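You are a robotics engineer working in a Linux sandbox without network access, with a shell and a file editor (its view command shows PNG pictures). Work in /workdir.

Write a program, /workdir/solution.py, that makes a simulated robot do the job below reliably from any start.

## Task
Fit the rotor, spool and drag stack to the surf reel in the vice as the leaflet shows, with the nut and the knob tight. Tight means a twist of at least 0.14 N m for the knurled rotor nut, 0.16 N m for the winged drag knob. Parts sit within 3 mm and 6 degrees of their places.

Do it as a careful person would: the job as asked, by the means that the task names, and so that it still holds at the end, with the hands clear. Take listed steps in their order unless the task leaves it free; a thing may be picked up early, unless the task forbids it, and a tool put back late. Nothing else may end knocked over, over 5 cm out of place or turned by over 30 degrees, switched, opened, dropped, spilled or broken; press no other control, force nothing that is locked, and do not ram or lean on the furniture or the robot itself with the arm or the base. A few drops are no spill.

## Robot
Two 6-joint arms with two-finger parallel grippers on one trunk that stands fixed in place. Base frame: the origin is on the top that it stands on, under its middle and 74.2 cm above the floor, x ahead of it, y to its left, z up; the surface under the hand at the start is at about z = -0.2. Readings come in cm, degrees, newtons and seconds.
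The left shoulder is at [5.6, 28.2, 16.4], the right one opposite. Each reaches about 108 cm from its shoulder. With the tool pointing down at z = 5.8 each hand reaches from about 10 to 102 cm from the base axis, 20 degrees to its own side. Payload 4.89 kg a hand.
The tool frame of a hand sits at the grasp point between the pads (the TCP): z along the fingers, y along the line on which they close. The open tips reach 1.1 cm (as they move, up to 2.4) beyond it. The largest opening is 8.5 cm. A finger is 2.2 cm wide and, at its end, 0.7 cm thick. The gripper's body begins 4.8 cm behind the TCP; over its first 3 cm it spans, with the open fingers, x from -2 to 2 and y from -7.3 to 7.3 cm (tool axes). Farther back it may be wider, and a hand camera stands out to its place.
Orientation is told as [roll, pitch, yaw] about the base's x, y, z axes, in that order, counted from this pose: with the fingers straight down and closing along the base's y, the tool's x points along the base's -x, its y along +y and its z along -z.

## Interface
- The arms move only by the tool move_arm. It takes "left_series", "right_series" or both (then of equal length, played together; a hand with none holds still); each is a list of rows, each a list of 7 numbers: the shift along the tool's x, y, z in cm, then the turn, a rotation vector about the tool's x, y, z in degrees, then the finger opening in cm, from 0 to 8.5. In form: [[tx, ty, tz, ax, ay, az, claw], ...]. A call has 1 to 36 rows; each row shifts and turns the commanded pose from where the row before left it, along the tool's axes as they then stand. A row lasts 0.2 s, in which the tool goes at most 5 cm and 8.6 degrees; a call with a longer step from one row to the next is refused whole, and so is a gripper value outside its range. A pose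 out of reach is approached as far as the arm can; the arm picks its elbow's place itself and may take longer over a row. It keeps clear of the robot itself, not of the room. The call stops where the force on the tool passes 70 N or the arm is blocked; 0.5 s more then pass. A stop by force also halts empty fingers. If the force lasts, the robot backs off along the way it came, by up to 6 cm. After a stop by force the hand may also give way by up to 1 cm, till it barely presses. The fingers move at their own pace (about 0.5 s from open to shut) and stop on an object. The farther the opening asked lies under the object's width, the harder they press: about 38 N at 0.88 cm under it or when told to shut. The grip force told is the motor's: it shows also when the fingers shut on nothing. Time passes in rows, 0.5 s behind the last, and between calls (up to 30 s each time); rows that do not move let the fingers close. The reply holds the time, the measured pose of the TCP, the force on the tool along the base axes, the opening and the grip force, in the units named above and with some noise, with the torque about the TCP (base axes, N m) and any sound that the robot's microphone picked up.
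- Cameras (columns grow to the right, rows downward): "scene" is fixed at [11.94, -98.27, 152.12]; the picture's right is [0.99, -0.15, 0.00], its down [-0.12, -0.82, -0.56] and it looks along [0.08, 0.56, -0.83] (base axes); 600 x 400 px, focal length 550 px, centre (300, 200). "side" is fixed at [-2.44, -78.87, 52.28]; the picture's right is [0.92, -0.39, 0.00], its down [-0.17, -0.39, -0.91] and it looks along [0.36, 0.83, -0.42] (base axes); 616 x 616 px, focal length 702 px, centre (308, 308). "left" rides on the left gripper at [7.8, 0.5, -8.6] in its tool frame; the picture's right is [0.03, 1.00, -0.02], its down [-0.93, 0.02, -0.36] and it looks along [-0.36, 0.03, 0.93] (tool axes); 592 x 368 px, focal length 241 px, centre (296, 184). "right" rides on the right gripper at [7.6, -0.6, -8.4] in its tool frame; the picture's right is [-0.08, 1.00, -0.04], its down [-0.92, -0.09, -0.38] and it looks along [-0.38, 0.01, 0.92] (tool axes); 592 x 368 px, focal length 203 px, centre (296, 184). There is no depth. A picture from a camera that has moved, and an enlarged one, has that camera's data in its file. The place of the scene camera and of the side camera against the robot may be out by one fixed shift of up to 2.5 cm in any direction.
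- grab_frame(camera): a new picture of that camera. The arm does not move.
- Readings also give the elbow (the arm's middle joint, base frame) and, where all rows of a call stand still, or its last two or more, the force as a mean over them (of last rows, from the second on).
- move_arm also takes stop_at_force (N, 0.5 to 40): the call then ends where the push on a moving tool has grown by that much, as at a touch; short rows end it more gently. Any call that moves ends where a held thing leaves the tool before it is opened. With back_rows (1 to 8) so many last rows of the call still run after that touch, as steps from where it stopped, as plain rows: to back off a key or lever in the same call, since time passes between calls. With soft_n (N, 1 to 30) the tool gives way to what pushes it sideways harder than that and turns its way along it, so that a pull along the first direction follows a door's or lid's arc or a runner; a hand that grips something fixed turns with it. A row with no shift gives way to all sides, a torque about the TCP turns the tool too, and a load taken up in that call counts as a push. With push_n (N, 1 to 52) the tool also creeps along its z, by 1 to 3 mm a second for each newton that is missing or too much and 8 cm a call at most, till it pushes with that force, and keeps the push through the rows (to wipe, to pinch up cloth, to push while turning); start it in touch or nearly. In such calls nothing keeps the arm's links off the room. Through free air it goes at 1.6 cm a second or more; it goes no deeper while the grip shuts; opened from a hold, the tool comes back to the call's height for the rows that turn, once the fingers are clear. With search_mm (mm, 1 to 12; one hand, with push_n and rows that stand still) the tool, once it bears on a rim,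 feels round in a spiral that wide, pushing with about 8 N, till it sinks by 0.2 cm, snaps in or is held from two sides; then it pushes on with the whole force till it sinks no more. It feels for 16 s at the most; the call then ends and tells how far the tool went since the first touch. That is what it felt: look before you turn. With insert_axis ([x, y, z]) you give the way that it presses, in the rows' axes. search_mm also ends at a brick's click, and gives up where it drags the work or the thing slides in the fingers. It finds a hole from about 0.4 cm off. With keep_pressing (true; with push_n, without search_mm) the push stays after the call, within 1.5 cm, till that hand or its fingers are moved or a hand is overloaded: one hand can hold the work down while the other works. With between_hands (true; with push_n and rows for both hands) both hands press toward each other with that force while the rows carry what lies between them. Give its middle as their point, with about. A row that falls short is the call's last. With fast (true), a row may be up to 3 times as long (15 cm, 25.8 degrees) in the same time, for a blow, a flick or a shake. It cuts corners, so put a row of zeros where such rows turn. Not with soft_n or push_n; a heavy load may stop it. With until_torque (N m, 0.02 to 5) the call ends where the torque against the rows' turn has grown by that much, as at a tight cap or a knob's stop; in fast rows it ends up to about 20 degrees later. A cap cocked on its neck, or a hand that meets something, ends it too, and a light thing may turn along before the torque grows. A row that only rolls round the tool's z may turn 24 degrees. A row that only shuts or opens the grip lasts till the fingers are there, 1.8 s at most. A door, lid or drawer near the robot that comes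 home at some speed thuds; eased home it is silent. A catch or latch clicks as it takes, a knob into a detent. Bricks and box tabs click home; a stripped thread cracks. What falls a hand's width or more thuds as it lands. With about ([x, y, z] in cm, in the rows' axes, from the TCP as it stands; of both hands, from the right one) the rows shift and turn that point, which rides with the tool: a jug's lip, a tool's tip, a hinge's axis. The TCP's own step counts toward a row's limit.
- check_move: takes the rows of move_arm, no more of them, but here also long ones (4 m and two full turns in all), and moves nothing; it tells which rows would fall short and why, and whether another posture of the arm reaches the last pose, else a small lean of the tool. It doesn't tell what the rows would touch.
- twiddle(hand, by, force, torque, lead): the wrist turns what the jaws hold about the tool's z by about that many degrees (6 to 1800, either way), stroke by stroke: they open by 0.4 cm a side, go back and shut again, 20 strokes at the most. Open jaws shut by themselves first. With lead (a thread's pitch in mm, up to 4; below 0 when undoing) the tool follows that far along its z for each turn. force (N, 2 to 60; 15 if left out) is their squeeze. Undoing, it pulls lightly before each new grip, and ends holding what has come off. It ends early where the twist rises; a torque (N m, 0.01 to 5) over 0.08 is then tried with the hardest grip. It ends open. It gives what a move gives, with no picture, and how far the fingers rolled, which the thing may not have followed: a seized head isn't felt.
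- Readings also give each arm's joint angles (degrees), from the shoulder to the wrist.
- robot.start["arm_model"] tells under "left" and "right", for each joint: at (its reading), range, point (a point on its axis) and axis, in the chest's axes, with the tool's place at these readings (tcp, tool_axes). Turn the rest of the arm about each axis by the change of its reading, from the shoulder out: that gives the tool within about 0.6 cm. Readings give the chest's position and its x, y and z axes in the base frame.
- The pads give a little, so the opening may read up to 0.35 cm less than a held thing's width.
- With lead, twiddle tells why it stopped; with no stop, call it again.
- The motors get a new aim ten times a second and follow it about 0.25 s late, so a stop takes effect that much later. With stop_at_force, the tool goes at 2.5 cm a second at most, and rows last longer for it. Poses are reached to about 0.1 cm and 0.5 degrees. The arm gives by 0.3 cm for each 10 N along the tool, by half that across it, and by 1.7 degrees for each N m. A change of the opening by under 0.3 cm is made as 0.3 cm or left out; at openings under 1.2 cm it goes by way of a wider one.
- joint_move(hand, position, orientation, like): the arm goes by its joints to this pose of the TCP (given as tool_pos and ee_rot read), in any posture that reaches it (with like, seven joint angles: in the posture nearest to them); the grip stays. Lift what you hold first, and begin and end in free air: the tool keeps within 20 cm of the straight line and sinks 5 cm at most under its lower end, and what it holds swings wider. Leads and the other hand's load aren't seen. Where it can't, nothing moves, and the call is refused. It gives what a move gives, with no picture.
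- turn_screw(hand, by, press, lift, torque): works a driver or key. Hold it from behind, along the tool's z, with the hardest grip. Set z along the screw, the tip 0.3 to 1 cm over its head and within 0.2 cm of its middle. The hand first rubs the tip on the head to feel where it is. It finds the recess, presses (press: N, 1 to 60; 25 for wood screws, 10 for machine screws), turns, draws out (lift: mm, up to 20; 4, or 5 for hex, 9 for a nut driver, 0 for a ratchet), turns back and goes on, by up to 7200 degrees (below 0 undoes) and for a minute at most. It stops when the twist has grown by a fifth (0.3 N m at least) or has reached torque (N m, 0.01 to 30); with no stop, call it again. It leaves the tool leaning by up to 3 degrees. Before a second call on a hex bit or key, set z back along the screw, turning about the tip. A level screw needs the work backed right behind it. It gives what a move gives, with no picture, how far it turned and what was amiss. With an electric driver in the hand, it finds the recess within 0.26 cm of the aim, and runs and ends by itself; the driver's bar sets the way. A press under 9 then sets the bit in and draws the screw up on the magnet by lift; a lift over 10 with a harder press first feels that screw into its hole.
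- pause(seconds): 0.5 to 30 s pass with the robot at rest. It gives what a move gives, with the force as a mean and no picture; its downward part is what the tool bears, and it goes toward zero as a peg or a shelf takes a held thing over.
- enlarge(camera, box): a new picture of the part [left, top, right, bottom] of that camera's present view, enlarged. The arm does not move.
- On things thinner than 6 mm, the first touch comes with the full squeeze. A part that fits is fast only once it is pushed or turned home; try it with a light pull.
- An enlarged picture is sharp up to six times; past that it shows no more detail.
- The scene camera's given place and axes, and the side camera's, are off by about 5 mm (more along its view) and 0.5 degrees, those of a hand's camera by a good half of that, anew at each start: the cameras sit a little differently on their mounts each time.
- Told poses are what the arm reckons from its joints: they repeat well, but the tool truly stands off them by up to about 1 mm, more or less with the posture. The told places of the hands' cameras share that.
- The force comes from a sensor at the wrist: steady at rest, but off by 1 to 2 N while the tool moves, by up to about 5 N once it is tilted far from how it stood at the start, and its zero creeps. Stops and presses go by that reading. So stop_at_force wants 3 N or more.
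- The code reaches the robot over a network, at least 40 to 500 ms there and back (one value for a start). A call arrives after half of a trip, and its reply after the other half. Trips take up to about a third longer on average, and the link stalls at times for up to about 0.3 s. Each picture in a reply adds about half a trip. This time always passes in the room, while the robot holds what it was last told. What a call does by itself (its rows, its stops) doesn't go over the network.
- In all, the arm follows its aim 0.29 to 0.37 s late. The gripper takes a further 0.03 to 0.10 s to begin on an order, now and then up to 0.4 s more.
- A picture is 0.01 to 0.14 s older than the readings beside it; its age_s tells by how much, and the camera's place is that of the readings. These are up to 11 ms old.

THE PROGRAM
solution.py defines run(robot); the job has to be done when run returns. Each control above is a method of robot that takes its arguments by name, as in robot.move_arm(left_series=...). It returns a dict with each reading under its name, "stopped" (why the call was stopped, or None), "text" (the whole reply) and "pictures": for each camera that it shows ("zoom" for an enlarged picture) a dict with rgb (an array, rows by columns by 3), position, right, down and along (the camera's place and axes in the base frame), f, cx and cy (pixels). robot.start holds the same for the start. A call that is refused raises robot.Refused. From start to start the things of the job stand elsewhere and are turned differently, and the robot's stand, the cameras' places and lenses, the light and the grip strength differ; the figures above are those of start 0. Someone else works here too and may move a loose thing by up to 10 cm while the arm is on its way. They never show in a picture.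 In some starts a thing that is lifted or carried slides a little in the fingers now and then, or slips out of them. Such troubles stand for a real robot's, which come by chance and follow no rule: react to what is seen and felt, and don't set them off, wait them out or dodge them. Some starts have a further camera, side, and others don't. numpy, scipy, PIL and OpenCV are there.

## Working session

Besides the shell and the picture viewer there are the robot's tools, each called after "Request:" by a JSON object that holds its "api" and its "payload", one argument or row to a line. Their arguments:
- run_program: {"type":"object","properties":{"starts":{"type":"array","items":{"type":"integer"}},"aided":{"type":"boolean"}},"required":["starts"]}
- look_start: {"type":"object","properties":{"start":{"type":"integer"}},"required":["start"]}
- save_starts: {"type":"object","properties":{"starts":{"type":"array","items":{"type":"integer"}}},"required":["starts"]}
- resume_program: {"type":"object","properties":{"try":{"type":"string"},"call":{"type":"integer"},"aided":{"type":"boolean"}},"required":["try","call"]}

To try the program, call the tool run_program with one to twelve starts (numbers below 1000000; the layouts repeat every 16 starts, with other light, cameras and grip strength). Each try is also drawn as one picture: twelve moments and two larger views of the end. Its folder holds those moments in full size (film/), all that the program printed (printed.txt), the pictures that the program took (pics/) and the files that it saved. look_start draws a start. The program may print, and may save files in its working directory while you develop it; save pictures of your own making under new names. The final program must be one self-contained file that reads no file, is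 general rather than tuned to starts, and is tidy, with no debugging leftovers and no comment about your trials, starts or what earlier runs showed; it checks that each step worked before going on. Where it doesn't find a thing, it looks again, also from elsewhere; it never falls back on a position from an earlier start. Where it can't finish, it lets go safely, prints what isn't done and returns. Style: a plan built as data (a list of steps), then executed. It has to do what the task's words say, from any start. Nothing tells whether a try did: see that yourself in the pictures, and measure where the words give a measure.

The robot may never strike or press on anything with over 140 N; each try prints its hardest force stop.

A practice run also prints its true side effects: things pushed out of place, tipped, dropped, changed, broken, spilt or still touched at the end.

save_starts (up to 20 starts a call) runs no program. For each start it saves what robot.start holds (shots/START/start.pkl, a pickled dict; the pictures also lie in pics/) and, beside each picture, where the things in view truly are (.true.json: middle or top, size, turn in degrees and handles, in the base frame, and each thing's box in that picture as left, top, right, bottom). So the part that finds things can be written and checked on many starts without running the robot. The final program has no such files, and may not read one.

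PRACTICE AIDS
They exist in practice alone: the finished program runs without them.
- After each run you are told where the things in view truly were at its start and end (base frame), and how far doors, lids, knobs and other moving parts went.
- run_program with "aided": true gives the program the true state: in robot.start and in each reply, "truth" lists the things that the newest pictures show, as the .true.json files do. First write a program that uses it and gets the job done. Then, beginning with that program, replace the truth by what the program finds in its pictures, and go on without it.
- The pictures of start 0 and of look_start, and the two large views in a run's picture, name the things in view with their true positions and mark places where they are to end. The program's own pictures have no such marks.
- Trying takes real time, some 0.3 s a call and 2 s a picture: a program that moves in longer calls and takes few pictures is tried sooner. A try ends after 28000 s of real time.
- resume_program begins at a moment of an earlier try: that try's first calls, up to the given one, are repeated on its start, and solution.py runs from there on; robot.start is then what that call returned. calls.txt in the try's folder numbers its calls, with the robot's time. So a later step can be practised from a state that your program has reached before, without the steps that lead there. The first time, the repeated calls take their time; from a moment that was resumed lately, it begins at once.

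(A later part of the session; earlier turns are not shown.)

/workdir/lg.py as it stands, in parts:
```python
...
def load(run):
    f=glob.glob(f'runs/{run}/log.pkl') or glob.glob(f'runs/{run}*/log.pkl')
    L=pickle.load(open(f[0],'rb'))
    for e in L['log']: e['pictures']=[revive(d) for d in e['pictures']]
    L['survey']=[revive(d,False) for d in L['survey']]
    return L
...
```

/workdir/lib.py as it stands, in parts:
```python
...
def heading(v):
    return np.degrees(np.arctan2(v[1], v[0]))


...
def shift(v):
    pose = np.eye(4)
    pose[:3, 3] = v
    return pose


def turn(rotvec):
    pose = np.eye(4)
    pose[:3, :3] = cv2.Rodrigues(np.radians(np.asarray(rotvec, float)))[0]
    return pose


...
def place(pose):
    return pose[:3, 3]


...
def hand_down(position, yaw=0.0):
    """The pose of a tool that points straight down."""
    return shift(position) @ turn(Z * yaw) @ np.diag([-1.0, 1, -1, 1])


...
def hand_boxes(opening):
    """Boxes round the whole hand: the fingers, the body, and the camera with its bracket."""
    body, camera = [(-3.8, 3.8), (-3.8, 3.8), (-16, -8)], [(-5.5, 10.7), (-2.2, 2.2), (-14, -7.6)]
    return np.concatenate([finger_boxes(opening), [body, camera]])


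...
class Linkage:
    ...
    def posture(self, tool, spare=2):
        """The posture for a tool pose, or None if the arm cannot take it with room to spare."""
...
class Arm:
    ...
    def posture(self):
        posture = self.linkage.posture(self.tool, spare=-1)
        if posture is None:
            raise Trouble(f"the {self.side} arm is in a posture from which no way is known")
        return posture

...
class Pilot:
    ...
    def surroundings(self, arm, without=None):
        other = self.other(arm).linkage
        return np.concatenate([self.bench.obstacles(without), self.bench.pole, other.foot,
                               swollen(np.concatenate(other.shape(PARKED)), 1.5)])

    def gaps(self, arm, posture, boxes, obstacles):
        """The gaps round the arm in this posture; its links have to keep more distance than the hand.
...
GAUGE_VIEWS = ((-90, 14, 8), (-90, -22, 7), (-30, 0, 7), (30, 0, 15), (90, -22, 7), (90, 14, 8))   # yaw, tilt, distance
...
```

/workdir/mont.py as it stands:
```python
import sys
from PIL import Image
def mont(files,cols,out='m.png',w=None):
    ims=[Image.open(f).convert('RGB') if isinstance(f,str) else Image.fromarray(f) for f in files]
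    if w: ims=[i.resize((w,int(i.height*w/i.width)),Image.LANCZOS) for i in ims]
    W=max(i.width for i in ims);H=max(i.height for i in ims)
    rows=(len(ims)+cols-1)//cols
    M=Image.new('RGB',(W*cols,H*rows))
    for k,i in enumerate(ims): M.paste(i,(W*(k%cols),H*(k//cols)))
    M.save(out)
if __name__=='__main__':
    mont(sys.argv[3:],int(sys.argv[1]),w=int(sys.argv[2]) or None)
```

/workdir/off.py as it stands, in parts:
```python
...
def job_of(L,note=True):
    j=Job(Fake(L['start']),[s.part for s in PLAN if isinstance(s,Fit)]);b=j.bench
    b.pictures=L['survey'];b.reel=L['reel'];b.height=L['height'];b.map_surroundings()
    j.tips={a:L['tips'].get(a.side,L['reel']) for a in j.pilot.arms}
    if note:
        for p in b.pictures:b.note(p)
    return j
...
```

```bash
cd /workdir; sed -n 341,680p src/g_job.py; cat src/h_plan.py
```

```text
        """Sees how the part lies in the fingers now. Returns how far it is off from where it was thought to be."""
        part, held = arm.load
        if min(abs(arm.opening - grip.width) for grip in part.grips) > 0.5:
            raise Lost(f"the {part.name} slipped out of the fingers")
        pose = arm.tool @ held
        picture = arm.look_at(part.middle(pose), 1.15 * part.radius + 0.9)
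        pinch = arm.tool @ shift(Z * (finger_reach(arm.opening) - 0.5))
        now, support = refine(part, pose, [picture], near(pose, [0.03, 0.02, 0.02, 1, 1, 1], pinch))
        self.trace("held", part, now, [picture], support=support, colour=likeness(part, now, picture), d=place(inverse(arm.tool) @ now) - place(held), r=rotvec_of(inverse(arm.tool) @ now @ inverse(held)), _expected=pose)
        if support < 0.65:
            guesses = [pinch @ shift(Z * depth) @ turn([roll, pitch, 0]) @ inverse(pinch) @ pose
                       for depth in (-0.3, 0, 0.3, 0.6) for roll in (-3, 0, 3) for pitch in range(-24, 25, 8)]
            slid = locate(part, guesses, within(1.1, 0.1, 0.15, step=0.04) @ pinch[:3, :3].T, [picture],
                          near(pose, [0.2, 0.02, 0.1, 2, 4, 1], pinch))
            now, support = max((now, support), slid, key=lambda fit: fit[1])
            self.trace("slid", part, now, [picture], support=support, colour=likeness(part, now, picture), d=place(inverse(arm.tool) @ now) - place(held), r=rotvec_of(inverse(arm.tool) @ now @ inverse(held)))
        if support > 0.45:
            arm.load = part, inverse(arm.tool) @ now
        return np.max(norm(moved(arm.load[1], part.body) - moved(held, part.body)))

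    # -------- putting it on the shaft

    def on_shaft(self, arm, height, yaw=0.0):
        return self.tips[arm] @ shift(Z * height) @ turn(Z * yaw)

    def awkwardness(self, arm, tool, opening):
        """How cramped a pose at the shaft is, and how far the hand has to turn to take it."""
        obstacles = self.pilot.surroundings(arm, place(self.bench.reel))
        if arm.linkage.posture(tool, spare=5) is None:
            return np.inf
        room = self.pilot.room(arm, tool, hand_boxes(opening), obstacles)
        return crowding(room) + norm(rotvec_of(inverse(arm.tool) @ tool)) / 1500

    def roomiest_yaw(self, arm, yaws, height, local, opening):
        """The best of these turns about the shaft for a hand that comes down it, posed so, as far as this height."""
        return min(yaws, key=lambda yaw: sum(self.awkwardness(arm, self.on_shaft(arm, stop, yaw) @ local, opening)
                                             for stop in (3, height)))

    def sidelong_way(self, arm, step, local, opening):
        """For a hand that holds a part from the side: how awkward it is at best, at which turn, and how low the foot gets."""
        height = max(step.seat, -1 - carry(local, Z * finger_reach(opening))[2]) + 1.3
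        yaw = self.roomiest_yaw(arm, range(0, 360, 10), height, local, opening)

        def awkwardness(foot):
            return self.awkwardness(arm, self.on_shaft(arm, foot, yaw) @ local, opening)

        at_best = awkwardness(height)
        while height > step.seat and awkwardness(height - 0.3) < 3:
            height -= 0.3
        return at_best, yaw, height

    def foot_height(self, arm):
        return (inverse(self.tips[arm]) @ arm.tool @ arm.load[1])[2, 3]

    def has_entered(self, arm):
        """Whether the shaft is well inside the part's bore, or as far as it gets before the fingertips meet the stack."""
        fingertips = carry(arm.tool, corners_of(finger_boxes(arm.opening)[:2]))[..., 2].min()
        grounded = any(fingertips < bounds_of(shape)[2, 1] + 0.03 for shape in self.bench.fitted)
        return self.foot_height(arm) < (-0.13 if grounded else -0.3)

    def rise(self, arm):
        arm.glide(self.pilot.standoff(arm, arm.tool, Z, max(self.bench.reel[2, 3] + 6.5 - arm.tool[2, 3], 1)), 2)

    def thread(self, arm, step):
        """Lowers the part in the fingers over the shaft as far as the hand can go, and lets go of it."""
        part, held = arm.load
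        if angle_between(-Z, held[:3, 2]) > TILTS[-1] + 1:
            _, yaw, limit = self.sidelong_way(arm, step, inverse(held), arm.opening + FINGER_PLAY)
        else:
            yaws = range(0, 360, 15) if step.yaw is None else [step.yaw]
            yaw, limit = self.roomiest_yaw(arm, yaws, step.seat, inverse(held), arm.opening + FINGER_PLAY), -np.inf
        self.yaws[part] = yaw

        def tool_for(height):
            return self.on_shaft(arm, height, yaw) @ inverse(arm.load[1])

        self.pilot.travel(arm, tool_for(3))
        for _ in range(4):
            for _ in range(4):
                arm.glide(tool_for(1), 1)
                if self.check_load(arm) < 0.2:
                    break
            arm.settle(tool_for(0.5))
            fingertips = carry(inverse(arm.load[1]), Z * finger_reach(arm.opening))[2]
            lowest = max(step.seat - 0.15, DEEPEST - fingertips, limit)
            hit = arm.feel(tool_for(max(lowest, -0.8)), TOUCH, 0.15)
            self.trace("down", part, None, [], hit=hit, foot=self.foot_height(arm), F=arm.force)
            if not (entered := self.has_entered(arm)):
                arm.bear([arm.tool] * 2, 6, search_mm=3)
                self.trace("searched", part, None, [], foot=self.foot_height(arm), F=arm.force, text=arm.readings["stopped"])
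            elif not hit:
                arm.feel(tool_for(lowest), TOUCH, 0.4)
                self.trace("down", part, None, [], foot=self.foot_height(arm), F=arm.force)
            if entered or self.foot_height(arm) < -0.2:
                arm.release(arm.opening + FINGER_PLAY)
                self.rise(arm)
                return
        self.rise(arm)
        raise Trouble(f"the {part.name} does not go over the shaft")

    def press(self, arm, step, force):
        """Presses on a fitted part with the fingertips, astride the shaft. Returns by how much they stop too high."""
        opening, face = step.press.opening, step.press.face
        local = hand_down(Z * finger_reach(opening))
        expected = max(step.seat + face, step.press.deepest)
        yaws = range(0, 360, 30) if len(step.part.yaws) == 1 else self.yaws[step.part] + np.array([90, 270])
        yaw = self.roomiest_yaw(arm, yaws, expected, local, opening)

        def tool_for(height):
            return self.on_shaft(arm, max(height, step.press.deepest), yaw) @ local

        above = tool_for(max(expected, 0) + 2.5)
        self.pilot.travel(arm, above, opening)
        if not arm.feel(tool_for(expected + 0.5), TOUCH, 0.5) or force > TOUCH:
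            arm.feel(tool_for(expected - 0.5), force, 0.12)
        excess = arm.tool[2, 3] - tool_for(expected)[2, 3]
        self.trace("pressed", step.part, None, [], excess=excess, F=arm.force)
        arm.glide(above, 2.5)
        return excess

    def set_down(self, arm, tool):
        """Lowers the part in the fingers towards this pose of the tool until it rests, and lets go without a nudge."""
        self.pilot.travel(arm, self.pilot.standoff(arm, shift(Z) @ tool, -tool[:3, 2], 5))
        if not arm.feel(shift(Z) @ tool, TOUCH, 0.45):
            arm.feel(tool, TOUCH)
        for _ in range(2):
            arm.release(arm.opening + FINGER_PLAY / 2)
        arm.glide(shift(Z * 0.2) @ arm.tool @ shift(-Z * 1.5), 0.5)
        self.back_out(arm)

    def put_back(self, arm, pose, tool):
        """Sets the part in the fingers down where it was taken from."""
        self.set_down(arm, shift(place(pose) - place(tool @ arm.load[1])) @ tool)

    def turn_over(self, arm, grasp):
        """Lays a toppled part down in the open, as much nearer to upright as the grasp allows. Returns the spot."""
        laid = grasp.local @ turn(Y * grasp.swing)
        bounds = bounds_of(moved(laid @ arm.load[1], arm.load[0].body))
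        laid = shift(-np.r_[bounds[:2].mean(1), bounds[2, 0] + 0.1]) @ laid
        obstacles, boxes = self.pilot.surroundings(arm), hand_boxes(grasp.opening + FINGER_PLAY)
        next_hold = hand_down(place(laid), heading((laid @ arm.load[1])[:3, 2]))

        def demerit(spot, room):
            apart = gap_between(moved(shift(spot), balls(Z * 6, 6)), obstacles)
            return norm(spot - place(self.bench.reel)) / 30 + self.bother(arm, spot) - min(room, 7) / 3 - apart / 4

        def cramp(tool):
            return sum(crowding(self.pilot.room(arm, tool @ shift(-Z * off), boxes, obstacles, low=True) - 2) for off in (0, 8))

        spots = sorted(self.bench.open_spots(), key=lambda open_spot: demerit(*open_spot))[:40]
        stands = [(demerit(spot, room), shift(spot) @ turn(Z * yaw)) for spot, room in spots for yaw in range(0, 360, 30)]
        costs = [cost + cramp(stand @ laid) + min(cramp(stand @ next_hold), 6) + min(cramp(stand @ next_hold @ turn(Y * 50)), 2)
                 for cost, stand in stands]
        if min(costs, default=np.inf) > HOPELESS / 2:
            raise Trouble("there is no open place on the bench")
        stand = stands[np.argmin(costs)][1]
        self.trace("laying", arm.load[0], stand, [], cost=min(costs), cramp=cramp(stand @ laid), at=place(stand))
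        self.set_down(arm, stand @ laid)
        return place(stand)

    def sees_seated(self, arm, step):
        """Whether the camera shows the part on its seat, from where the hand is or else from two more sides."""
        part, pictures = step.part, []
        seat = self.on_shaft(arm, step.seat, self.yaws[part])
        while len(pictures) < 3:
            pictures.append(self.pilot.close_up(arm, part.middle(seat), part.radius, pictures) if pictures
                            else arm.look_at(part.middle(seat), part.radius + 1.5))
            pose, support = refine(part, seat, pictures[-1:], near(seat, [0.02] * 3 + [0.5] * 3, seat))
            self.trace("seated", part, pose, pictures[-1:], support=support, colour=likeness(part, pose, pictures[-1]))
            if support > 0.5 and likeness(part, pose, pictures[-1]) > 0.42:
                return True
        return False

    def is_home(self, arm, step):
        """Whether the part is on its seat. Where the fingertips reach it, they press it home and feel its height."""
        within_reach = step.seat + step.press.face > step.press.deepest
        if not within_reach and self.sees_seated(arm, step):
            return True
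        for force in (10, 20, 35):
            excess = self.press(arm, step, force)
            if excess < 0.22:
                return (within_reach and excess > -0.25) or self.sees_seated(arm, step)
        raise Trouble(f"the {step.part.name} sticks {excess:.1f} cm above its seat")

    def align(self, arm, step):
        """Turns a fitted part about the shaft until it stands as the leaflet shows. Tells whether it had to."""
        part, seat = step.part, self.on_shaft(arm, step.seat, step.yaw)
        for attempt in range(5):
            pictures = self.pilot.close_ups(arm, part.middle(seat), part.radius)
            pose, _ = refine(part, best_turn(part, seat, range(360), pictures), pictures)
            error = heading((inverse(seat) @ pose)[:3, 0])
            self.trace("aligned", part, pose, pictures, error=error)
            if abs(error) < 3:
                return attempt > 0
            turns = [seat @ turn(Z * yaw) for yaw in np.linspace(error, 0, int(abs(error) / 3) + 2)]
            hold = min((grip.tool(yaw, 0, 0) for grip in part.grips for yaw in grip.yaws),
                       key=lambda hold: sum(self.awkwardness(arm, stop @ hold, 2) for stop in [*turns[::8], seat]))
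            apart = part.grips[0].width + FINGER_PLAY
            self.pilot.travel(arm, self.pilot.standoff(arm, turns[0] @ hold, Z, 5), apart)
            if not arm.feel(turns[0] @ hold, TOUCH, 0.4):
                arm.grip(0)
                arm.play([pose @ hold for pose in turns[1:]], stop_at_force=12)
                self.trace("turned", part, None, [], F=arm.force, M=arm.moment, w=arm.opening, stopped=arm.readings["stopped"])
                arm.grip(apart)
            self.rise(arm)
        raise Trouble(f"the {part.name} stays turned by {error:.0f} degrees")

    def bring(self, step, found, failed):
        """One try at getting a part that was found onto the shaft. Tells whether it left the fingers near the shaft."""
        part, pose, grasp, lifted = found.part, found.pose, None, False
        try:
            grasp, pose = self.choose_grasp(step, found, failed)
            failed.append(pose @ grasp.local)
            self.approach(part, pose, grasp)
            if isinstance(grasp.grip, Dab):
                self.bench.expect(step.part, self.drag_clear(grasp.arm, part, pose))
                return False
            self.take(step.part, pose @ part.stance, grasp)
            lifted = True
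            self.lift(grasp.arm, pose)
            if grasp.swing is not None:
                self.bench.expect(step.part, self.turn_over(grasp.arm, grasp))
                return False
            self.thread(grasp.arm, step)
            return True
        except Lost as loss:
            print(f"Looking again: {loss}.")
            if lifted:
                failed.pop()
        except Trouble as trouble:
            print(f"Trying again: {trouble}.")
            if lifted and grasp.arm.load:
                self.put_back(grasp.arm, pose @ part.stance, pose @ grasp.local)
                lifted = False
            if not lifted:
                self.bench.expect(step.part, place(pose))
        return lifted and norm(place(grasp.arm.tool) - place(self.bench.reel)) < 11

    def fit(self, step):
        part, failed, last_seen = step.part, [], place(self.bench.reel)
        guises, found = [part, *TOPPLED.get(part, [])], self.find(part, [part], last_seen)
        for attempt in range(ATTEMPTS):
            if attempt or not found:
                found = self.find(part, guises, last_seen) or self.find(part, guises, last_seen)
            if not found:
                raise Trouble(f"the {part.name} is nowhere to be seen")
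            at_the_shaft = self.bring(step, found, failed)
            arm = self.pilot.arm
            last_seen = carry(arm.tool, Z * 2)
            if at_the_shaft and self.is_home(arm, step):
                if step.yaw is not None:
                    self.align(arm, step)
                self.bench.mount(part, self.on_shaft(arm, step.seat, self.yaws[part]))
                return
            self.look_down(last_seen)
        raise Trouble(f"the {part.name} could not be brought to the shaft")

    # -------- screwing it down

    def wring(self, arm, enough):
        """Grips the part and turns it on in small steps. Returns the greatest twist that it has withstood."""
        arm.rest()
        idle, greatest = arm.moment[2], 0.0
        arm.grip(0)
        for _ in range(12):
            arm.play([arm.tool @ turn(Z * 3.5)])
            at_once = arm.moment[2]
            arm.rest()
            greatest = max(greatest, (at_once + arm.moment[2]) / 2 - idle)
            self.trace("twist", None, None, [], M=(at_once + arm.moment[2]) / 2 - idle, w=arm.opening)
            if greatest >= enough:
                break
        return greatest

    def screw_down(self, arm, step, height):
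        """Screws a part down from this height in half turns, then wrings it until it bears well over the twist asked for.

        Where the readings at rest do not show that twist, a further stroke has to be stopped by it.
        """
        part, grip = step.part, step.part.grips[0]
        apart, twists, resisted = 2 * part.radius + FINGER_PLAY, [], False
        tools = [self.on_shaft(arm, height, self.yaws[part]) @ grip.tool(yaw, 0, 0) for yaw in grip.yaws]
        tool = min((tool for tool in tools if arm.linkage.posture(tool) is not None),
                   key=lambda tool: abs(arm.linkage.posture(tool)[5] + 50))
        self.pilot.travel(arm, self.pilot.standoff(arm, tool, Z, 3), apart)
        if arm.feel(tool, TOUCH, 0.5):
            raise Trouble(f"the fingers do not get round the {part.name}")
        for _ in range(30):
            arm.settle(tool)
            if not twists:
                arm.grip(0)
                stroke, limit = 90 - arm.posture[5], 1.16 * step.twist if resisted else 0.12
                resisted = "torque" in (arm.play(arm.roll(stroke), until_torque=limit, push_n=3) or "")
                self.trace("stroke", part, None, [], stopped=bool(resisted), M=arm.moment[2], F=arm.force, w=arm.opening)
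                arm.grip(apart)
                height = max(height - THREAD_PITCH * stroke / 360, step.seat)
            if twists or resisted:
                twist = max(self.wring(arm, 1.6 * step.twist), limit)
                arm.grip(apart)
                if twist > step.twist:
                    twists.append(twist)
                if twist >= 1.6 * step.twist or sum(twist > 1.15 * step.twist for twist in twists) == 3:
                    break
            arm.follow(arm.roll(-180 if arm.posture[5] > 30 else 0))
            tool = self.on_shaft(arm, height) @ grip.tool(heading(-(inverse(self.tips[arm]) @ arm.tool)[:3, 0]), 0, 0)
        else:
            raise Trouble(f"the {part.name} does not get tight")
        self.yaws[part] = heading(-(inverse(self.tips[arm]) @ arm.tool)[:3, 0])
        self.rise(arm)
        excess = self.press(arm, step, TOUCH)
        if excess > 0.25:
            raise Trouble(f"the {part.name} is fast {excess:.1f} cm above its seat")

    def tighten(self, step):
        """Tightens a part. If it has dragged along the one under it, that is set right and the twist is tried again."""
        for height in (step.seat + THREAD_LENGTH, step.seat):
            self.screw_down(self.pilot.arm, step, height)
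            if step.over is None or not self.align(self.pilot.arm, step.over):
                return

    # -------- leaving

    def let_go(self):
        """Frees the working hand wherever it is. What it holds is first lowered until it rests on something."""
        arm = self.pilot.arm
        if arm.load:
            arm.feel(shift(Z * (self.bench.height - arm.tool[2, 3])) @ arm.tool, TOUCH, 0.45)
        arm.release(arm.opening + FINGER_PLAY)
        self.back_out(arm)

    def withdraw(self):
        for arm in self.pilot.arms:
            self.pilot.park(arm)

    def trace(self, *a, **k):
        pass


# ---------------------------------------------------------------- the plan

THREAD_PITCH = 0.1
THREAD_LENGTH = 0.62


@dataclass(frozen=True)
class Do:
    what: str
    skill: object

    def __str__(self):
        return self.what

    def execute(self, job):
        self.skill(job)


@dataclass(frozen=True)
class Press:
    """How a part is pressed home: the fingers' opening, the height of the face they meet, how far down they get."""
    opening: float
    face: float
    deepest: float = DEEPEST


@dataclass(frozen=True)
class Fit:
    """Put a part on the shaft. Its foot ends at the height seat, counted from the shaft's tip."""
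    part: Part
    seat: float
    press: Press
    yaw: float = None   # its turn against the reel, if that matters

    def __str__(self):
        return f"fit the {self.part.name}"

    def execute(self, job):
        job.fit(self)


@dataclass(frozen=True)
class Tighten:
    """Screw a part down to its seat, with at least this twist (N m)."""
    part: Part
    seat: float
    press: Press
    twist: float
    over: Fit = None   # the step that fitted the part under it, if that one has to keep its turn

    def __str__(self):
        return f"tighten the {self.part.name}"

    def execute(self, job):
        job.tighten(self)


INTO_THE_SPOOL = Press(1.1, 0.15, deepest=-1.4)
FIT_ROTOR = Fit(ROTOR, -7.33, Press(1.7, 2.15), yaw=0)
PLAN = [
    Do("survey the bench", Job.survey),
    Do("measure the reel", Job.measure_reel),
    Do("take stock of the parts", Job.take_stock),
    Fit(BEARING, -7.98, Press(1.5, 0.8)),
    Fit(CLUTCH, -7.15, Press(1.7, 1.2)),
    Fit(HOOD, -7.6, Press(1.7, 1.85)),
    FIT_ROTOR,
    Fit(NUT, -4.53, Press(1.4, 1.35)),
    Tighten(NUT, -5.15, Press(1.4, 1.35), twist=0.14, over=FIT_ROTOR),
    Fit(CLICK, -3.78, Press(1.2, 0.75)),
    Fit(SPOOL, -5.15, Press(4.0, 4.35)),
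    Fit(CARBON, -2.58, INTO_THE_SPOOL),
    Fit(STEEL, -2.43, INTO_THE_SPOOL),
    Fit(CARBON, -2.28, INTO_THE_SPOOL),
    Fit(BRONZE, -2.13, INTO_THE_SPOOL),
    Fit(CARBON, -1.98, INTO_THE_SPOOL),
    Fit(PLATE, -1.8, Press(1.2, 0.6)),
    Fit(KNOB, -0.55, Press(1.4, 2.3)),
    Tighten(KNOB, -1.17, Press(1.4, 2.3), twist=0.16),
    Do("take the hands away", Job.withdraw),
]


def run(robot):
    job = Job(robot, [step.part for step in PLAN if isinstance(step, Fit)])
    for index, step in enumerate(PLAN):
        try:
            step.execute(job)
        except Exception as trouble:   # whatever has gone wrong, the hands have to let go and leave
            print(f"Could not {step}: {trouble}.")
            print("Not done: " + "; ".join(map(str, PLAN[index:])) + ".")
            for way_out in (job.let_go, job.withdraw):
                with contextlib.suppress(Trouble):
                    way_out()
            return
        print(f"Done: {step}.")
```

```bash
cd /workdir; ls runs/052_start176; python pr.py 052_start176 | head -40; cat t49.py; cat pr.py; cat lg.py; cat off.py
```

```text
calls.txt
film
film.png
log.pkl
pics
printed.txt
solution.py

Done: survey the bench. |0:gauge@29 x=[0. 0. 0. 0. 0. 0.] good=0.0 |1:gauge@29 x=[0. 0. 0. 0. 0. 0.] good=0.0 |2:gauge@31 x=[0. 0. 0. 0. 0. 0.] good=0.0 |3:gauge@31 x=[0. 0. 0. 0. 0. 0.] good=0.0
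Could not measure the reel: the shaft could not be measured.
Not done: measure the reel; take stock of the parts; fit the pinion bearing; fit the roller clutch; fit the clutch hood; fit the surf reel rotor; fit the knurled rotor nu
real 40 s, cpu 4 s
# stand per start: chest tilt, hands, and where the pressure plate / leaflet is
import pickle,glob,json,sys
import numpy as np
rows=[]
for d in glob.glob('shots/*'):
    n=int(d[6:]); 
    if len(sys.argv)>1 and n<int(sys.argv[1]): continue
    s=pickle.load(open(d+'/start.pkl','rb'))
    T={}
    for f in glob.glob(d+'/pics/*.true.json'):
        j=json.load(open(f)); j=j if isinstance(j,list) else j.get('things',j)
        for t in j: T[t['name']]=t
    p=T.get('pressure plate',{}).get('centre'); l=T.get('leaflet',{})
    rows.append((n%16,n,round(float(np.degrees(np.arccos(min(1,s['chest axes'][2][2])))),1),np.round(s['left_tool_pos']).astype(int).tolist(),np.round(s['right_tool_pos']).astype(int).tolist(),p and np.round(p[:2]).astype(int).tolist(),l.get('yaw')))
last=None
for r in sorted(rows):
    key=(r[0],r[5])
    if key!=last: print('\n',*r,end=' ')
    else: print('|',r[1],end=' ')
    last=key
import sys,re,glob
# compact view of printed.txt: python pr.py RUN [from-word [to-word]]
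f=(glob.glob(f'runs/{sys.argv[1]}/printed.txt')+glob.glob(f'runs/{sys.argv[1]}*/printed.txt'))[0]
T=open(f).read()
if len(sys.argv)>2: T=T[T.index(sys.argv[2]):]
if len(sys.argv)>3: T=T[:T.index(sys.argv[3])]
last=None
for l in T.split('\n'):
    l=re.sub(' +',' ',l).strip()
    if not l: continue
    m=re.match(r'\[(\d+) c(\d+) t\d+\] (\w+) ?(.*)',l)
    if not m: print('\n'+l[:170],end='');last=None;continue
    i,c,tag,r=m.groups()
    if tag in('twist','stroke'):
        print((f' |{tag}@{c}' if last!=tag else '')+' '+re.search(r'M=(\S+)',r)[1]+'!'*('True' in r),end='')
    else:
        if tag!='released': r=r.split(' at [')[0]
        print(f' |{i}:{tag}@{c}',r.replace('support=','s').replace('colour=','c'),end='')
    last=tag
print()
from lib import *
import lib,pickle,glob,sys
from mont import mont
PARTS={p.name:p for p in vars(lib).values() if isinstance(p,Part)}
def revive(d,mask=True):
    p=Picture.__new__(Picture);p.__dict__.update({k:v for k,v in d.items() if k not in('mask','corr')});p.camera=Camera(d['corr'])
    if mask: p.unhidden=np.unpackbits(d['mask'])[:p.size.prod()].reshape(p.rgb.shape[:2]).copy()
    return p
def load(run):
    f=glob.glob(f'runs/{run}/log.pkl') or glob.glob(f'runs/{run}*/log.pkl')
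    L=pickle.load(open(f[0],'rb'))
    for e in L['log']: e['pictures']=[revive(d) for d in e['pictures']]
    L['survey']=[revive(d,False) for d in L['survey']]
    return L
def draw(part,pose,p,col=(255,0,255),im=None,text=None):
    if im is None:
        im=p.rgb.copy()
        c,_=cv2.findContours(1-p.unhidden,cv2.RETR_LIST,cv2.CHAIN_APPROX_NONE);cv2.drawContours(im,c,-1,(0,255,255),1)
    if pose is not None:
      for u in p.project(carry(pose,outline(part,pose,p)[0])):
        if np.abs(u).max()<5000: cv2.circle(im,tuple(np.round((u-.5)*8).astype(int)),7,col,-1,cv2.LINE_AA,3)
    if text: cv2.putText(im,text,(4,16),0,.5,(255,255,0),1,cv2.LINE_AA)
    return im
def show(L,idx,cols=3,w=592):
    ims=[]
    for i in idx:
        e=L['log'][i]
        for p in e['pictures']: ims.append(draw(PARTS[e['part']],e['pose'],p,text=f"{i} {e['tag']}"))
    mont(ims,cols,w=w)
if __name__=='__main__':
    show(load(sys.argv[1]),[int(a) for a in sys.argv[4:]],int(sys.argv[2]),int(sys.argv[3]))
from lg import *
np.set_printoptions(suppress=True,linewidth=170,precision=2)
class Fake:
    class Refused(Exception): pass
    def __init__(s,start): s.start=start
def job_of(L,note=True):
    j=Job(Fake(L['start']),[s.part for s in PLAN if isinstance(s,Fit)]);b=j.bench
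    b.pictures=L['survey'];b.reel=L['reel'];b.height=L['height'];b.map_surroundings()
    j.tips={a:L['tips'].get(a.side,L['reel']) for a in j.pilot.arms}
    if note:
        for p in b.pictures:b.note(p)
    return j
def put(arm,tool):
    arm.readings[arm.side+'_tool_pos']=place(tool);arm.readings[arm.side+'_ee_rot']=Rotation.from_matrix((tool@hand_down([0,0,0]))[:3,:3]).as_euler('xyz',degrees=True)
def silhouette(im,p,shape,col=(255,0,0)):
    m=np.zeros(im.shape[:2],np.uint8);d=carry(inverse(p.pose),shape[:,:3])[:,2];ok=d>shape[:,3]+2
    for u,r in zip(p.project(shape[ok,:3]),p.f*shape[ok,3]/d[ok]):
        if np.abs(u).max()<1e4: cv2.circle(m,u.astype(int).tolist(),int(r),1,-1)
    cv2.drawContours(im,cv2.findContours(m,cv2.RETR_EXTERNAL,cv2.CHAIN_APPROX_NONE)[0],-1,col,1);return im
def wire(im,p,boxes,pose,col=(0,255,0)):
    for b in boxes:
        c=p.project(carry(pose,grid(*b)))
        for ax in range(3):
            for u,v in np.moveaxis(c,ax,2).reshape(-1,2,2):
                if max(np.abs(u).max(),np.abs(v).max())<1e4: cv2.line(im,u.astype(int).tolist(),v.astype(int).tolist(),col,1,cv2.LINE_AA)
    return im
def bright(p): return np.ascontiguousarray((255*np.clip(p.colours/230,0,1)**.7).astype(np.uint8))
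```

Request:
{"api": "look_start", "payload": {
  "start": 176
}}

```text
clock: 0.0
left_tool_pos: [34.39, 83.89, 37.22]
left_ee_rot: [-0.1, 0.1, 0.0]
left_force: [0.0, 0.0, 0.0]
left_moment: [0.0, 0.0, 0.0]
left_grip_width: 8.52
left_grasp_force: 0.0
left_joint angles: [-71.2, -0.3, 0.0, 86.6, 86.2, 90.0, -71.2]
left_elbow: [6.61, 41.5, 58.9]
right_tool_pos: [47.44, 0.12, 42.15]
right_ee_rot: [0.0, 0.0, 0.1]
right_force: [0.0, 0.0, 0.0]
right_moment: [0.0, 0.0, 0.0]
right_grip_width: 8.52
right_grasp_force: 0.1
right_joint angles: [32.3, 12.6, 0.0, 64.9, 77.5, 90.0, 32.3]
right_elbow: [13.51, -36.48, 57.89]
chest position: [-0.01, 0.0, 16.39]
chest axes: [[1.0, 0.0003, 0.0], [-0.0003, 1.0, 0.0], [0.0, 0.0, 1.0]]
head pan, tilt: [62.1, 56.8]
pictures: runs/053_start176/pics/000_scene.png, runs/053_start176/pics/000_right.png, runs/053_start176/pics/000_left.png, runs/053_start176/pics/000_side.png
```

```bash
cd /workdir; python mont.py 2 616 runs/053_start176/pics/000_scene.png runs/053_start176/pics/000_side.png runs/053_start176/pics/000_left.png runs/053_start176/pics/000_right.png; python t49.py
```

```text
 0 0 0.0 [49, 27, 38] [52, -20, 38] [34, 28] -81.0 | 16 
 1 1 0.0 [52, 32, 35] [46, -11, 38] [39, 32] -84.0 | 17 
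 2 2 0.0 [49, 36, 31] [46, -12, 41] [39, 30] -90.0 | 18 | 50 | 66 | 82 
 3 3 0.0 [52, 22, 41] [57, -22, 38] [38, 28] -80.0 | 19 
 4 4 0.0 [52, 20, 35] [53, -18, 39] [31, 28] -92.0 | 20 
 5 5 0.0 [31, 78, 40] [39, 4, 36] [36, 55] -91.0 | 21 | 4005 | 4021 | 4037 | 4053 | 50005 
 6 6 0.0 [49, 28, 33] [54, -14, 34] [30, 27] -83.0 | 22 | 54 | 70 | 86 
 7 7 0.0 [50, 24, 41] [54, -15, 38] [36, 26] -82.0 | 23 
 8 8 0.0 [52, 21, 38] [53, -18, 39] [36, 28] -77.0 | 24 
 9 9 6.2 [34, 28, 6] [37, -29, 13] [28, 38] -8.0 
 9 25 0.0 [28, 38, 31] [38, 8, 36] [50, 61] None | 41 | 57 | 1001 
 9 3001 6.2 [35, 31, 6] [37, -29, 13] [28, 38] -8.0 
 9 4009 0.0 [37, 48, 40] [39, 5, 41] [50, 61] None 
 9 4025 6.2 [36, 32, 6] [37, -29, 13] [28, 38] -8.0 
 9 4041 0.0 [21, 78, 32] [39, 3, 32] [50, 61] None | 4057 
 9 4073 6.2 [35, 31, 6] [37, -29, 13] [28, 38] -8.0 
 9 4089 0.0 [21, 78, 39] [38, 7, 39] [50, 61] None | 4105 
 9 4121 6.2 [35, 31, 6] [37, -29, 13] [28, 38] -7.0 
 10 10 0.0 [44, 49, 33] [38, 6, 34] [34, 37] -85.0 | 26 
 11 11 0.0 [54, 36, 41] [46, -11, 38] [39, 26] -94.0 
 11 27 0.0 [14, 66, 36] [56, 1, 32] [40, 46] -94.0 
 11 4011 0.0 [48, 29, 36] [56, -7, 35] [39, 26] -94.0 
 11 4027 0.0 [17, 68, 36] [56, 0, 32] [40, 46] -94.0 
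 11 4043 0.0 [52, 37, 32] [56, -7, 37] [39, 26] -94.0 
 12 12 0.0 [47, 31, 34] [47, -8, 40] [38, 25] -80.0 | 28 | 4012 | 4028 | 4044 
 13 13 0.0 [48, 30, 34] [53, -20, 32] [40, 33] -97.0 | 29 
 14 14 0.0 [52, 22, 34] [54, -16, 32] [42, 29] -93.0 | 30 | 62 | 78 | 94 | 110 
 15 15 0.0 [45, 16, 41] [52, -31, 35] [36, 26] -94.0 | 31 
```

View /workdir/m.png

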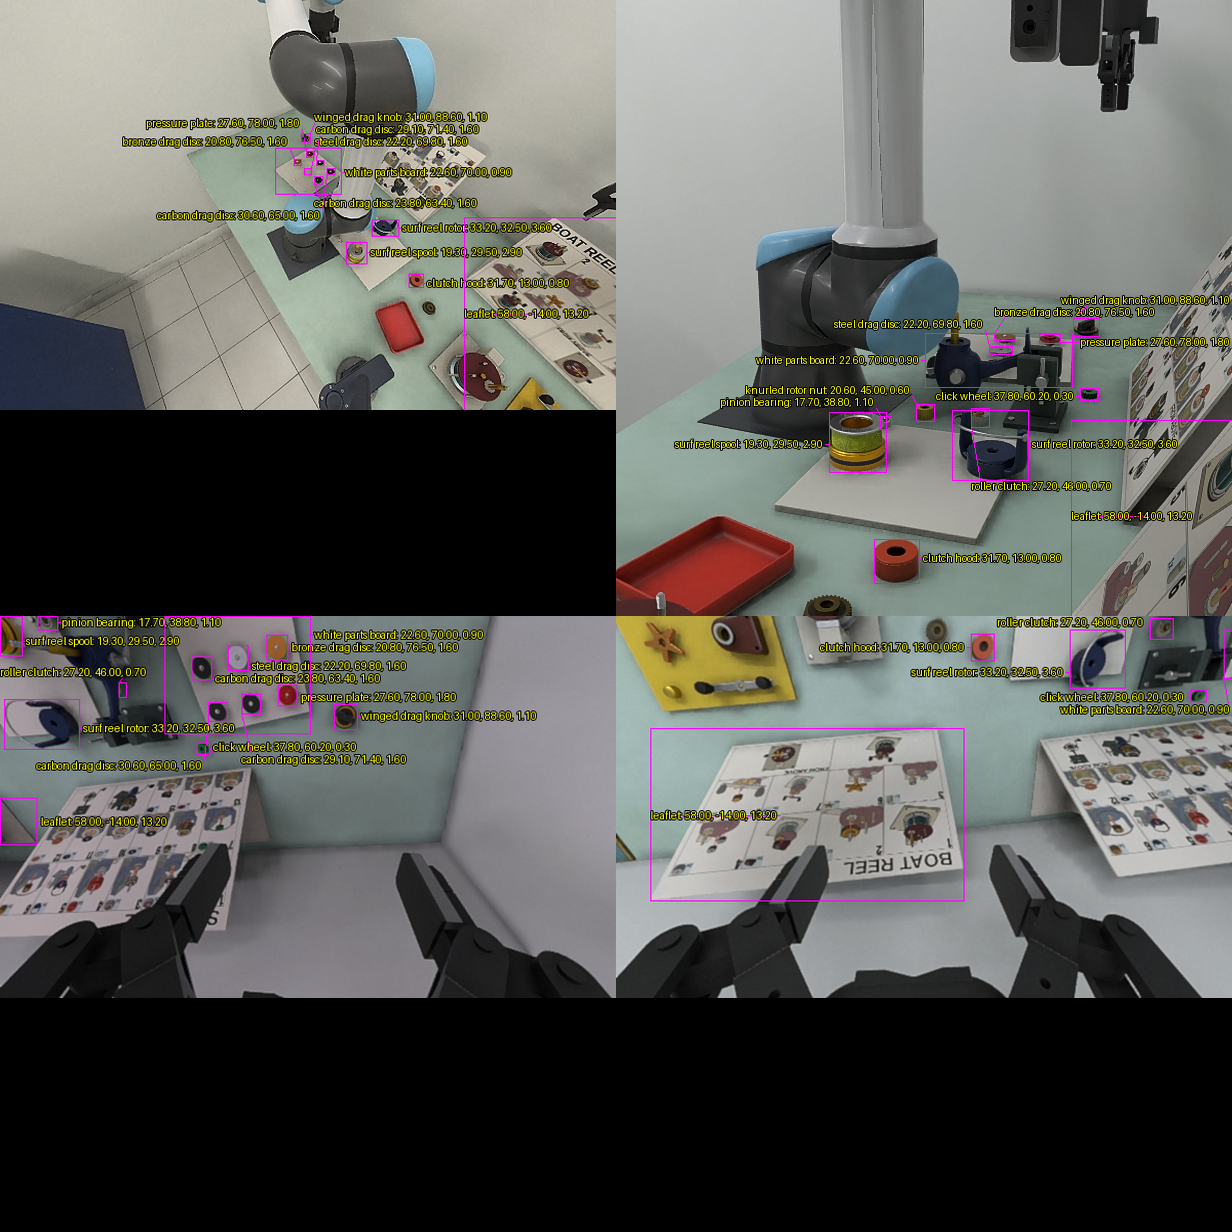

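```bash
cd /workdir; cat t53.py; cat x_trace.py; cat > t61.py <<'E'
from off import *
L=load('052_start176');j=job_of(L,False);b=j.bench
print(place(b.reel),heading(b.reel[:3,0]),b.walls,len(b.pictures))
print([place(p.pose).round(0).tolist() for p in b.pictures[::2]])
for arm in j.pilot.arms:
    tip=place(b.reel)
    for yaw,tilt,d in GAUGE_VIEWS:
        tool = hand_down(tip, heading(tip - arm.linkage.shoulder) + yaw) @ turn(Y * tilt) @ shift(-Z * d)
        print(arm.side,yaw,tilt,arm.linkage.posture(tool),j.pilot.gaps(arm,arm.linkage.posture(tool),hand_boxes(8.5),j.pilot.surroundings(arm)))
E
python t61.py; python t53.py 052_start176
```

```text
# draws the map of a run
from off import *
from PIL import Image
ims=[]
for r in sys.argv[1:]:
    L=load(r);j=job_of(L,False);b=j.bench
    print(place(b.reel),heading(b.reel[:3,0]),b.walls.ravel(),[place(p.pose)[:2].round() for p in b.pictures[::2]])
    layers = np.array([p.from_above(np.dstack([p.colours, p.unhidden]), b.chart, b.height) for p in b.pictures])
    im=np.ma.median(np.ma.array(layers[..., :3], mask=np.repeat(layers[..., 3:] < 0.99, 3, axis=-1)), axis=0).filled(0).clip(0,255).astype(np.uint8)
    im=cv2.resize(im,None,fx=2,fy=2)
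    cv2.drawContours(im,cv2.findContours(cv2.resize(b.bare.astype(np.uint8),None,fx=2,fy=2),cv2.RETR_LIST,cv2.CHAIN_APPROX_NONE)[0],-1,(0,255,0),1)
    px=lambda p:tuple(((np.array(p[:2])-b.chart.low)*4)[::-1].astype(int).tolist())
    for s in b.backdrop: cv2.circle(im,px(s),0,(255,0,0),-1)
    for w in b.walls: cv2.line(im,px(w[:2]*w[2]+200*np.array([-w[1],w[0]])),px(w[:2]*w[2]-200*np.array([-w[1],w[0]])),(255,255,0),1)
    ims.append(im[::-1,::-1])
Image.fromarray(np.hstack(ims)).save('m.png')


# ---- development tracing
import pickle, time, traceback
LOG = []; np.set_printoptions(suppress=True, linewidth=200)
def _trace(self, tag, part, pose, pictures, **values):
    rd = self.pilot.arm.readings
    truth = [t for t in rd.get("truth", []) if part is not None and t["name"] == part.name] if pictures else []
    if pose is not None and truth:
        truth = [min(truth, key=lambda t: norm(place(pose) - t["centre"]))]
    if tag in ("twist", "stroke"):
        values["true"] = [(t["yaw"], t["foot_top_z"][0]) for t in rd.get("truth", []) if ("nut" in t["name"] or "knob" in t["name"]) and t["centre"][2] > 10]
    if tag == "gripped": values["g"] = rd[self.pilot.arm.side + "_grasp_force"]
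    f = lambda v: np.round(v, 2) if isinstance(v, (float, np.ndarray, np.floating)) else v
    print(f"  [{len(LOG)} c{CALLS[0]} t{rd['clock']:.0f}] {tag}", *(f"{k}={f(v)}" for k, v in values.items() if k[0] != "_"),
          *([f"at {place(pose).round(2)} tilt {tilt_of(pose):.1f} yaw {heading(pose[:3, 0]):.1f}"] if pose is not None and pictures and tag != "grasp" else []),
          *([f"TRUE {t['centre'][:2]} {t['foot_top_z'][0]} tilt {t['tilt']} yaw {t['yaw']}" for t in truth] if tag != "grasp" else []), flush=True)
    LOG.append(dict(tag=tag, part=part and part.name, pose=pose, values=values, truth=truth, pictures=[_pack(p) for p in pictures]))
def _pack(p):
    return {k: getattr(p, k) for k in ("tool", "opening", "rgb", "size", "f", "centre", "told")} | {"corr": p.camera.correction, "mask": np.packbits(p.unhidden)}
Job.trace = _trace
CALLS = [0]; MOVES = []; SEEN = []
_call = Arm.call
def _counted(self, control, **arguments):
    CALLS[0] += 1
    reply = _call(self, control, **arguments)
    for line in reply["text"].split("\n"):
        if any(w in line for w in ("sound", "heard", "thud", "out of reach", "search")): print("     NOTE", CALLS[0], line[:170])
    MOVES.append((CALLS[0], self.side, control, {k: v for k, v in arguments.items() if "series" not in k}, self.tool, reply["text"]))
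    for t in reply.get("truth", []): SEEN.append((CALLS[0], t)) if control in ("enlarge", "grab_frame") or reply.get("stopped") else 0
    if reply.get("stopped") and not any(k in arguments for k in ("stop_at_force", "until_torque")): print("     STOP", CALLS[0], reply["stopped"][:70], place(self.tool))
    return reply
Arm.call = _counted
_init = Job.__init__
JOBS = []
def _new(self, *a):
    _init(self, *a); JOBS.append(self)
Job.__init__ = _new
_run = run
def run(robot):
    t = time.time()
    try:
        _run(robot)
    except Exception:
        traceback.print_exc(file=__import__("sys").stdout)
    finally:
        j = JOBS[0]
        pickle.dump(dict(log=LOG, moves=MOVES, seen=SEEN, reel=j.bench.reel, height=j.bench.height, tips={a.side: v for a, v in j.tips.items()}, walls=j.bench.walls,
                         survey=[_pack(p) for p in j.bench.pictures], start=robot.start), open("log.pkl", "wb"))
        print(f"real {time.time() - t:.0f} s, cpu {time.process_time():.0f} s" + "\n" * 1 + " " * 4000)
[22.75 49.   16.6 ] 8.0 [[ 0.14 -0.99 76.56]
 [ 0.99  0.14 71.41]
 [-0.14  0.99 89.88]] 16
[[36.0, 26.0, 48.0], [36.0, 8.0, 48.0], [36.0, -26.0, 48.0], [36.0, -8.0, 48.0], [18.0, -8.0, 48.0], [18.0, -26.0, 48.0], [18.0, 8.0, 48.0], [18.0, 26.0, 48.0]]
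left -90 14 [ 42.01 -53.58 135.71  -4.73  13.19 109.94] [ 6.82  4.    4.    4.   -2.32  3.  ]
left -90 -22 [ 93.54 -47.51 131.7   20.9   -7.03 162.23] [ 6.82  4.    1.59  4.   -1.65  3.  ]
left -30 0 [ 69.96 -57.62 134.92  -0.     0.    77.35] [ 6.82  4.    2.9   4.   -2.26  3.  ]
left 30 0 [ 69.96 -53.6  122.43  -0.     0.    17.35] [ 6.82  4.    4.    4.   -0.38  3.  ]
left 90 -22 [ 28.17 -49.21 137.82  -2.24  21.89 -84.01] [6.82 4.   4.   4.   4.   3.  ]
left 90 14 [ 88.31 -52.25 131.04  12.8   -5.71 -23.65] [ 6.82  4.    2.72  4.   -0.37  3.  ]
right -90 14 None [-inf -inf -inf -inf -inf -inf]
right -90 -22 None [-inf -inf -inf -inf -inf -inf]
right -30 0 None [-inf -inf -inf -inf -inf -inf]
right 30 0 None [-inf -inf -inf -inf -inf -inf]
right 90 -22 None [-inf -inf -inf -inf -inf -inf]
right 90 14 None [-inf -inf -inf -inf -inf -inf]
[22.75 49.   16.6 ] 8.0 [ 0.14 -0.99 76.56  0.99  0.14 71.41 -0.14  0.99 89.88] [array([36., 26.]), array([36.,  8.]), array([ 36., -26.]), array([36., -8.]), array([18., -8.]), array([ 18., -26.]), array([18.,  8.]), array([18., 26.])]
```

Request:
{"api": "save_starts", "payload": {
  "starts": [6000,6001,6002,6003,6004,6006,6007,6008,6010,6012,6013,6014,6015,6016,6017,6018,6019,6020,6022,6023]
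}}

```text
shots/6000: start.pkl, pics/000_scene.true.json, pics/000_right.true.json, pics/000_left.true.json, pics/000_side.true.json
shots/6001: start.pkl, pics/000_scene.true.json, pics/000_right.true.json, pics/000_left.true.json, pics/000_side.true.json
shots/6002: start.pkl, pics/000_scene.true.json, pics/000_right.true.json, pics/000_left.true.json, pics/000_side.true.json
shots/6003: start.pkl, pics/000_scene.true.json, pics/000_right.true.json, pics/000_left.true.json, pics/000_side.true.json
shots/6004: start.pkl, pics/000_scene.true.json, pics/000_right.true.json, pics/000_left.true.json, pics/000_side.true.json
shots/6006: start.pkl, pics/000_scene.true.json, pics/000_right.true.json, pics/000_left.true.json, pics/000_side.true.json
shots/6007: start.pkl, pics/000_scene.true.json, pics/000_right.true.json, pics/000_left.true.json, pics/000_side.true.json
shots/6008: start.pkl, pics/000_scene.true.json, pics/000_right.true.json, pics/000_left.true.json, pics/000_side.true.json
shots/6010: start.pkl, pics/000_scene.true.json, pics/000_right.true.json, pics/000_left.true.json, pics/000_side.true.json
shots/6012: start.pkl, pics/000_scene.true.json, pics/000_right.true.json, pics/000_left.true.json, pics/000_side.true.json
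shots/6013: start.pkl, pics/000_scene.true.json, pics/000_right.true.json, pics/000_left.true.json, pics/000_side.true.json
shots/6014: start.pkl, pics/000_scene.true.json, pics/000_right.true.json, pics/000_left.true.json, pics/000_side.true.json
shots/6015: start.pkl, pics/000_scene.true.json, pics/000_right.true.json, pics/000_left.true.json, pics/000_side.true.json
shots/6016: start.pkl, pics/000_scene.true.json, pics/000_right.true.json, pics/000_left.true.json, pics/000_side.true.json
shots/6017: start.pkl, pics/000_scene.true.json, pics/000_right.true.json, pics/000_left.true.json, pics/000_side.true.json
shots/6018: start.pkl, pics/000_scene.true.json, pics/000_right.true.json, pics/000_left.true.json, pics/000_side.true.json
shots/6019: start.pkl, pics/000_scene.true.json, pics/000_right.true.json, pics/000_left.true.json, pics/000_side.true.json
shots/6020: start.pkl, pics/000_scene.true.json, pics/000_right.true.json, pics/000_left.true.json, pics/000_side.true.json
shots/6022: start.pkl, pics/000_scene.true.json, pics/000_right.true.json, pics/000_left.true.json, pics/000_side.true.json
shots/6023: start.pkl, pics/000_scene.true.json, pics/000_right.true.json, pics/000_left.true.json, pics/000_side.true.json
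```

Request:
{"api": "save_starts", "payload": {
  "starts": [6032,6048,6064,6080,6096,6112,6128,6144,6160,6176,6192,6208,6224,6240,6256,6272,6288,6304,6320,176]
}}

```text
shots/6032: start.pkl, pics/000_scene.true.json, pics/000_right.true.json, pics/000_left.true.json, pics/000_side.true.json
shots/6048: start.pkl, pics/000_scene.true.json, pics/000_right.true.json, pics/000_left.true.json, pics/000_side.true.json
shots/6064: start.pkl, pics/000_scene.true.json, pics/000_right.true.json, pics/000_left.true.json, pics/000_side.true.json
shots/6080: start.pkl, pics/000_scene.true.json, pics/000_right.true.json, pics/000_left.true.json, pics/000_side.true.json
shots/6096: start.pkl, pics/000_scene.true.json, pics/000_right.true.json, pics/000_left.true.json, pics/000_side.true.json
shots/6112: start.pkl, pics/000_scene.true.json, pics/000_right.true.json, pics/000_left.true.json, pics/000_side.true.json
shots/6128: start.pkl, pics/000_scene.true.json, pics/000_right.true.json, pics/000_left.true.json, pics/000_side.true.json
shots/6144: start.pkl, pics/000_scene.true.json, pics/000_right.true.json, pics/000_left.true.json, pics/000_side.true.json
shots/6160: start.pkl, pics/000_scene.true.json, pics/000_right.true.json, pics/000_left.true.json, pics/000_side.true.json
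shots/6176: start.pkl, pics/000_scene.true.json, pics/000_right.true.json, pics/000_left.true.json, pics/000_side.true.json
shots/6192: start.pkl, pics/000_scene.true.json, pics/000_right.true.json, pics/000_left.true.json, pics/000_side.true.json
shots/6208: start.pkl, pics/000_scene.true.json, pics/000_right.true.json, pics/000_left.true.json, pics/000_side.true.json
shots/6224: start.pkl, pics/000_scene.true.json, pics/000_right.true.json, pics/000_left.true.json, pics/000_side.true.json
shots/6240: start.pkl, pics/000_scene.true.json, pics/000_right.true.json, pics/000_left.true.json, pics/000_side.true.json
shots/6256: start.pkl, pics/000_scene.true.json, pics/000_right.true.json, pics/000_left.true.json, pics/000_side.true.json
shots/6272: start.pkl, pics/000_scene.true.json, pics/000_right.true.json, pics/000_left.true.json, pics/000_side.true.json
shots/6288: start.pkl, pics/000_scene.true.json, pics/000_right.true.json, pics/000_left.true.json, pics/000_side.true.json
shots/6304: start.pkl, pics/000_scene.true.json, pics/000_right.true.json, pics/000_left.true.json, pics/000_side.true.json
shots/6320: start.pkl, pics/000_scene.true.json, pics/000_right.true.json, pics/000_left.true.json, pics/000_side.true.json
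shots/176: start.pkl, pics/000_scene.true.json, pics/000_right.true.json, pics/000_left.true.json, pics/000_side.true.json
```

Request:
{"api": "save_starts", "payload": {
  "starts": [6024,6026,6028,6029,6030,6031,6033,6034,6035,6036,6038,6039,6040,6042,6044,6045,6046,6047,6049,6050]
}}

```text
shots/6024: start.pkl, pics/000_scene.true.json, pics/000_right.true.json, pics/000_left.true.json, pics/000_side.true.json
shots/6026: start.pkl, pics/000_scene.true.json, pics/000_right.true.json, pics/000_left.true.json, pics/000_side.true.json
shots/6028: start.pkl, pics/000_scene.true.json, pics/000_right.true.json, pics/000_left.true.json, pics/000_side.true.json
shots/6029: start.pkl, pics/000_scene.true.json, pics/000_right.true.json, pics/000_left.true.json, pics/000_side.true.json
shots/6030: start.pkl, pics/000_scene.true.json, pics/000_right.true.json, pics/000_left.true.json, pics/000_side.true.json
shots/6031: start.pkl, pics/000_scene.true.json, pics/000_right.true.json, pics/000_left.true.json, pics/000_side.true.json
shots/6033: start.pkl, pics/000_scene.true.json, pics/000_right.true.json, pics/000_left.true.json, pics/000_side.true.json
shots/6034: start.pkl, pics/000_scene.true.json, pics/000_right.true.json, pics/000_left.true.json, pics/000_side.true.json
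shots/6035: start.pkl, pics/000_scene.true.json, pics/000_right.true.json, pics/000_left.true.json, pics/000_side.true.json
shots/6036: start.pkl, pics/000_scene.true.json, pics/000_right.true.json, pics/000_left.true.json, pics/000_side.true.json
shots/6038: start.pkl, pics/000_scene.true.json, pics/000_right.true.json, pics/000_left.true.json, pics/000_side.true.json
shots/6039: start.pkl, pics/000_scene.true.json, pics/000_right.true.json, pics/000_left.true.json, pics/000_side.true.json
shots/6040: start.pkl, pics/000_scene.true.json, pics/000_right.true.json, pics/000_left.true.json, pics/000_side.true.json
shots/6042: start.pkl, pics/000_scene.true.json, pics/000_right.true.json, pics/000_left.true.json, pics/000_side.true.json
shots/6044: start.pkl, pics/000_scene.true.json, pics/000_right.true.json, pics/000_left.true.json, pics/000_side.true.json
shots/6045: start.pkl, pics/000_scene.true.json, pics/000_right.true.json, pics/000_left.true.json, pics/000_side.true.json
shots/6046: start.pkl, pics/000_scene.true.json, pics/000_right.true.json, pics/000_left.true.json, pics/000_side.true.json
shots/6047: start.pkl, pics/000_scene.true.json, pics/000_right.true.json, pics/000_left.true.json, pics/000_side.true.json
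shots/6049: start.pkl, pics/000_scene.true.json, pics/000_right.true.json, pics/000_left.true.json, pics/000_side.true.json
shots/6050: start.pkl, pics/000_scene.true.json, pics/000_right.true.json, pics/000_left.true.json, pics/000_side.true.json
```

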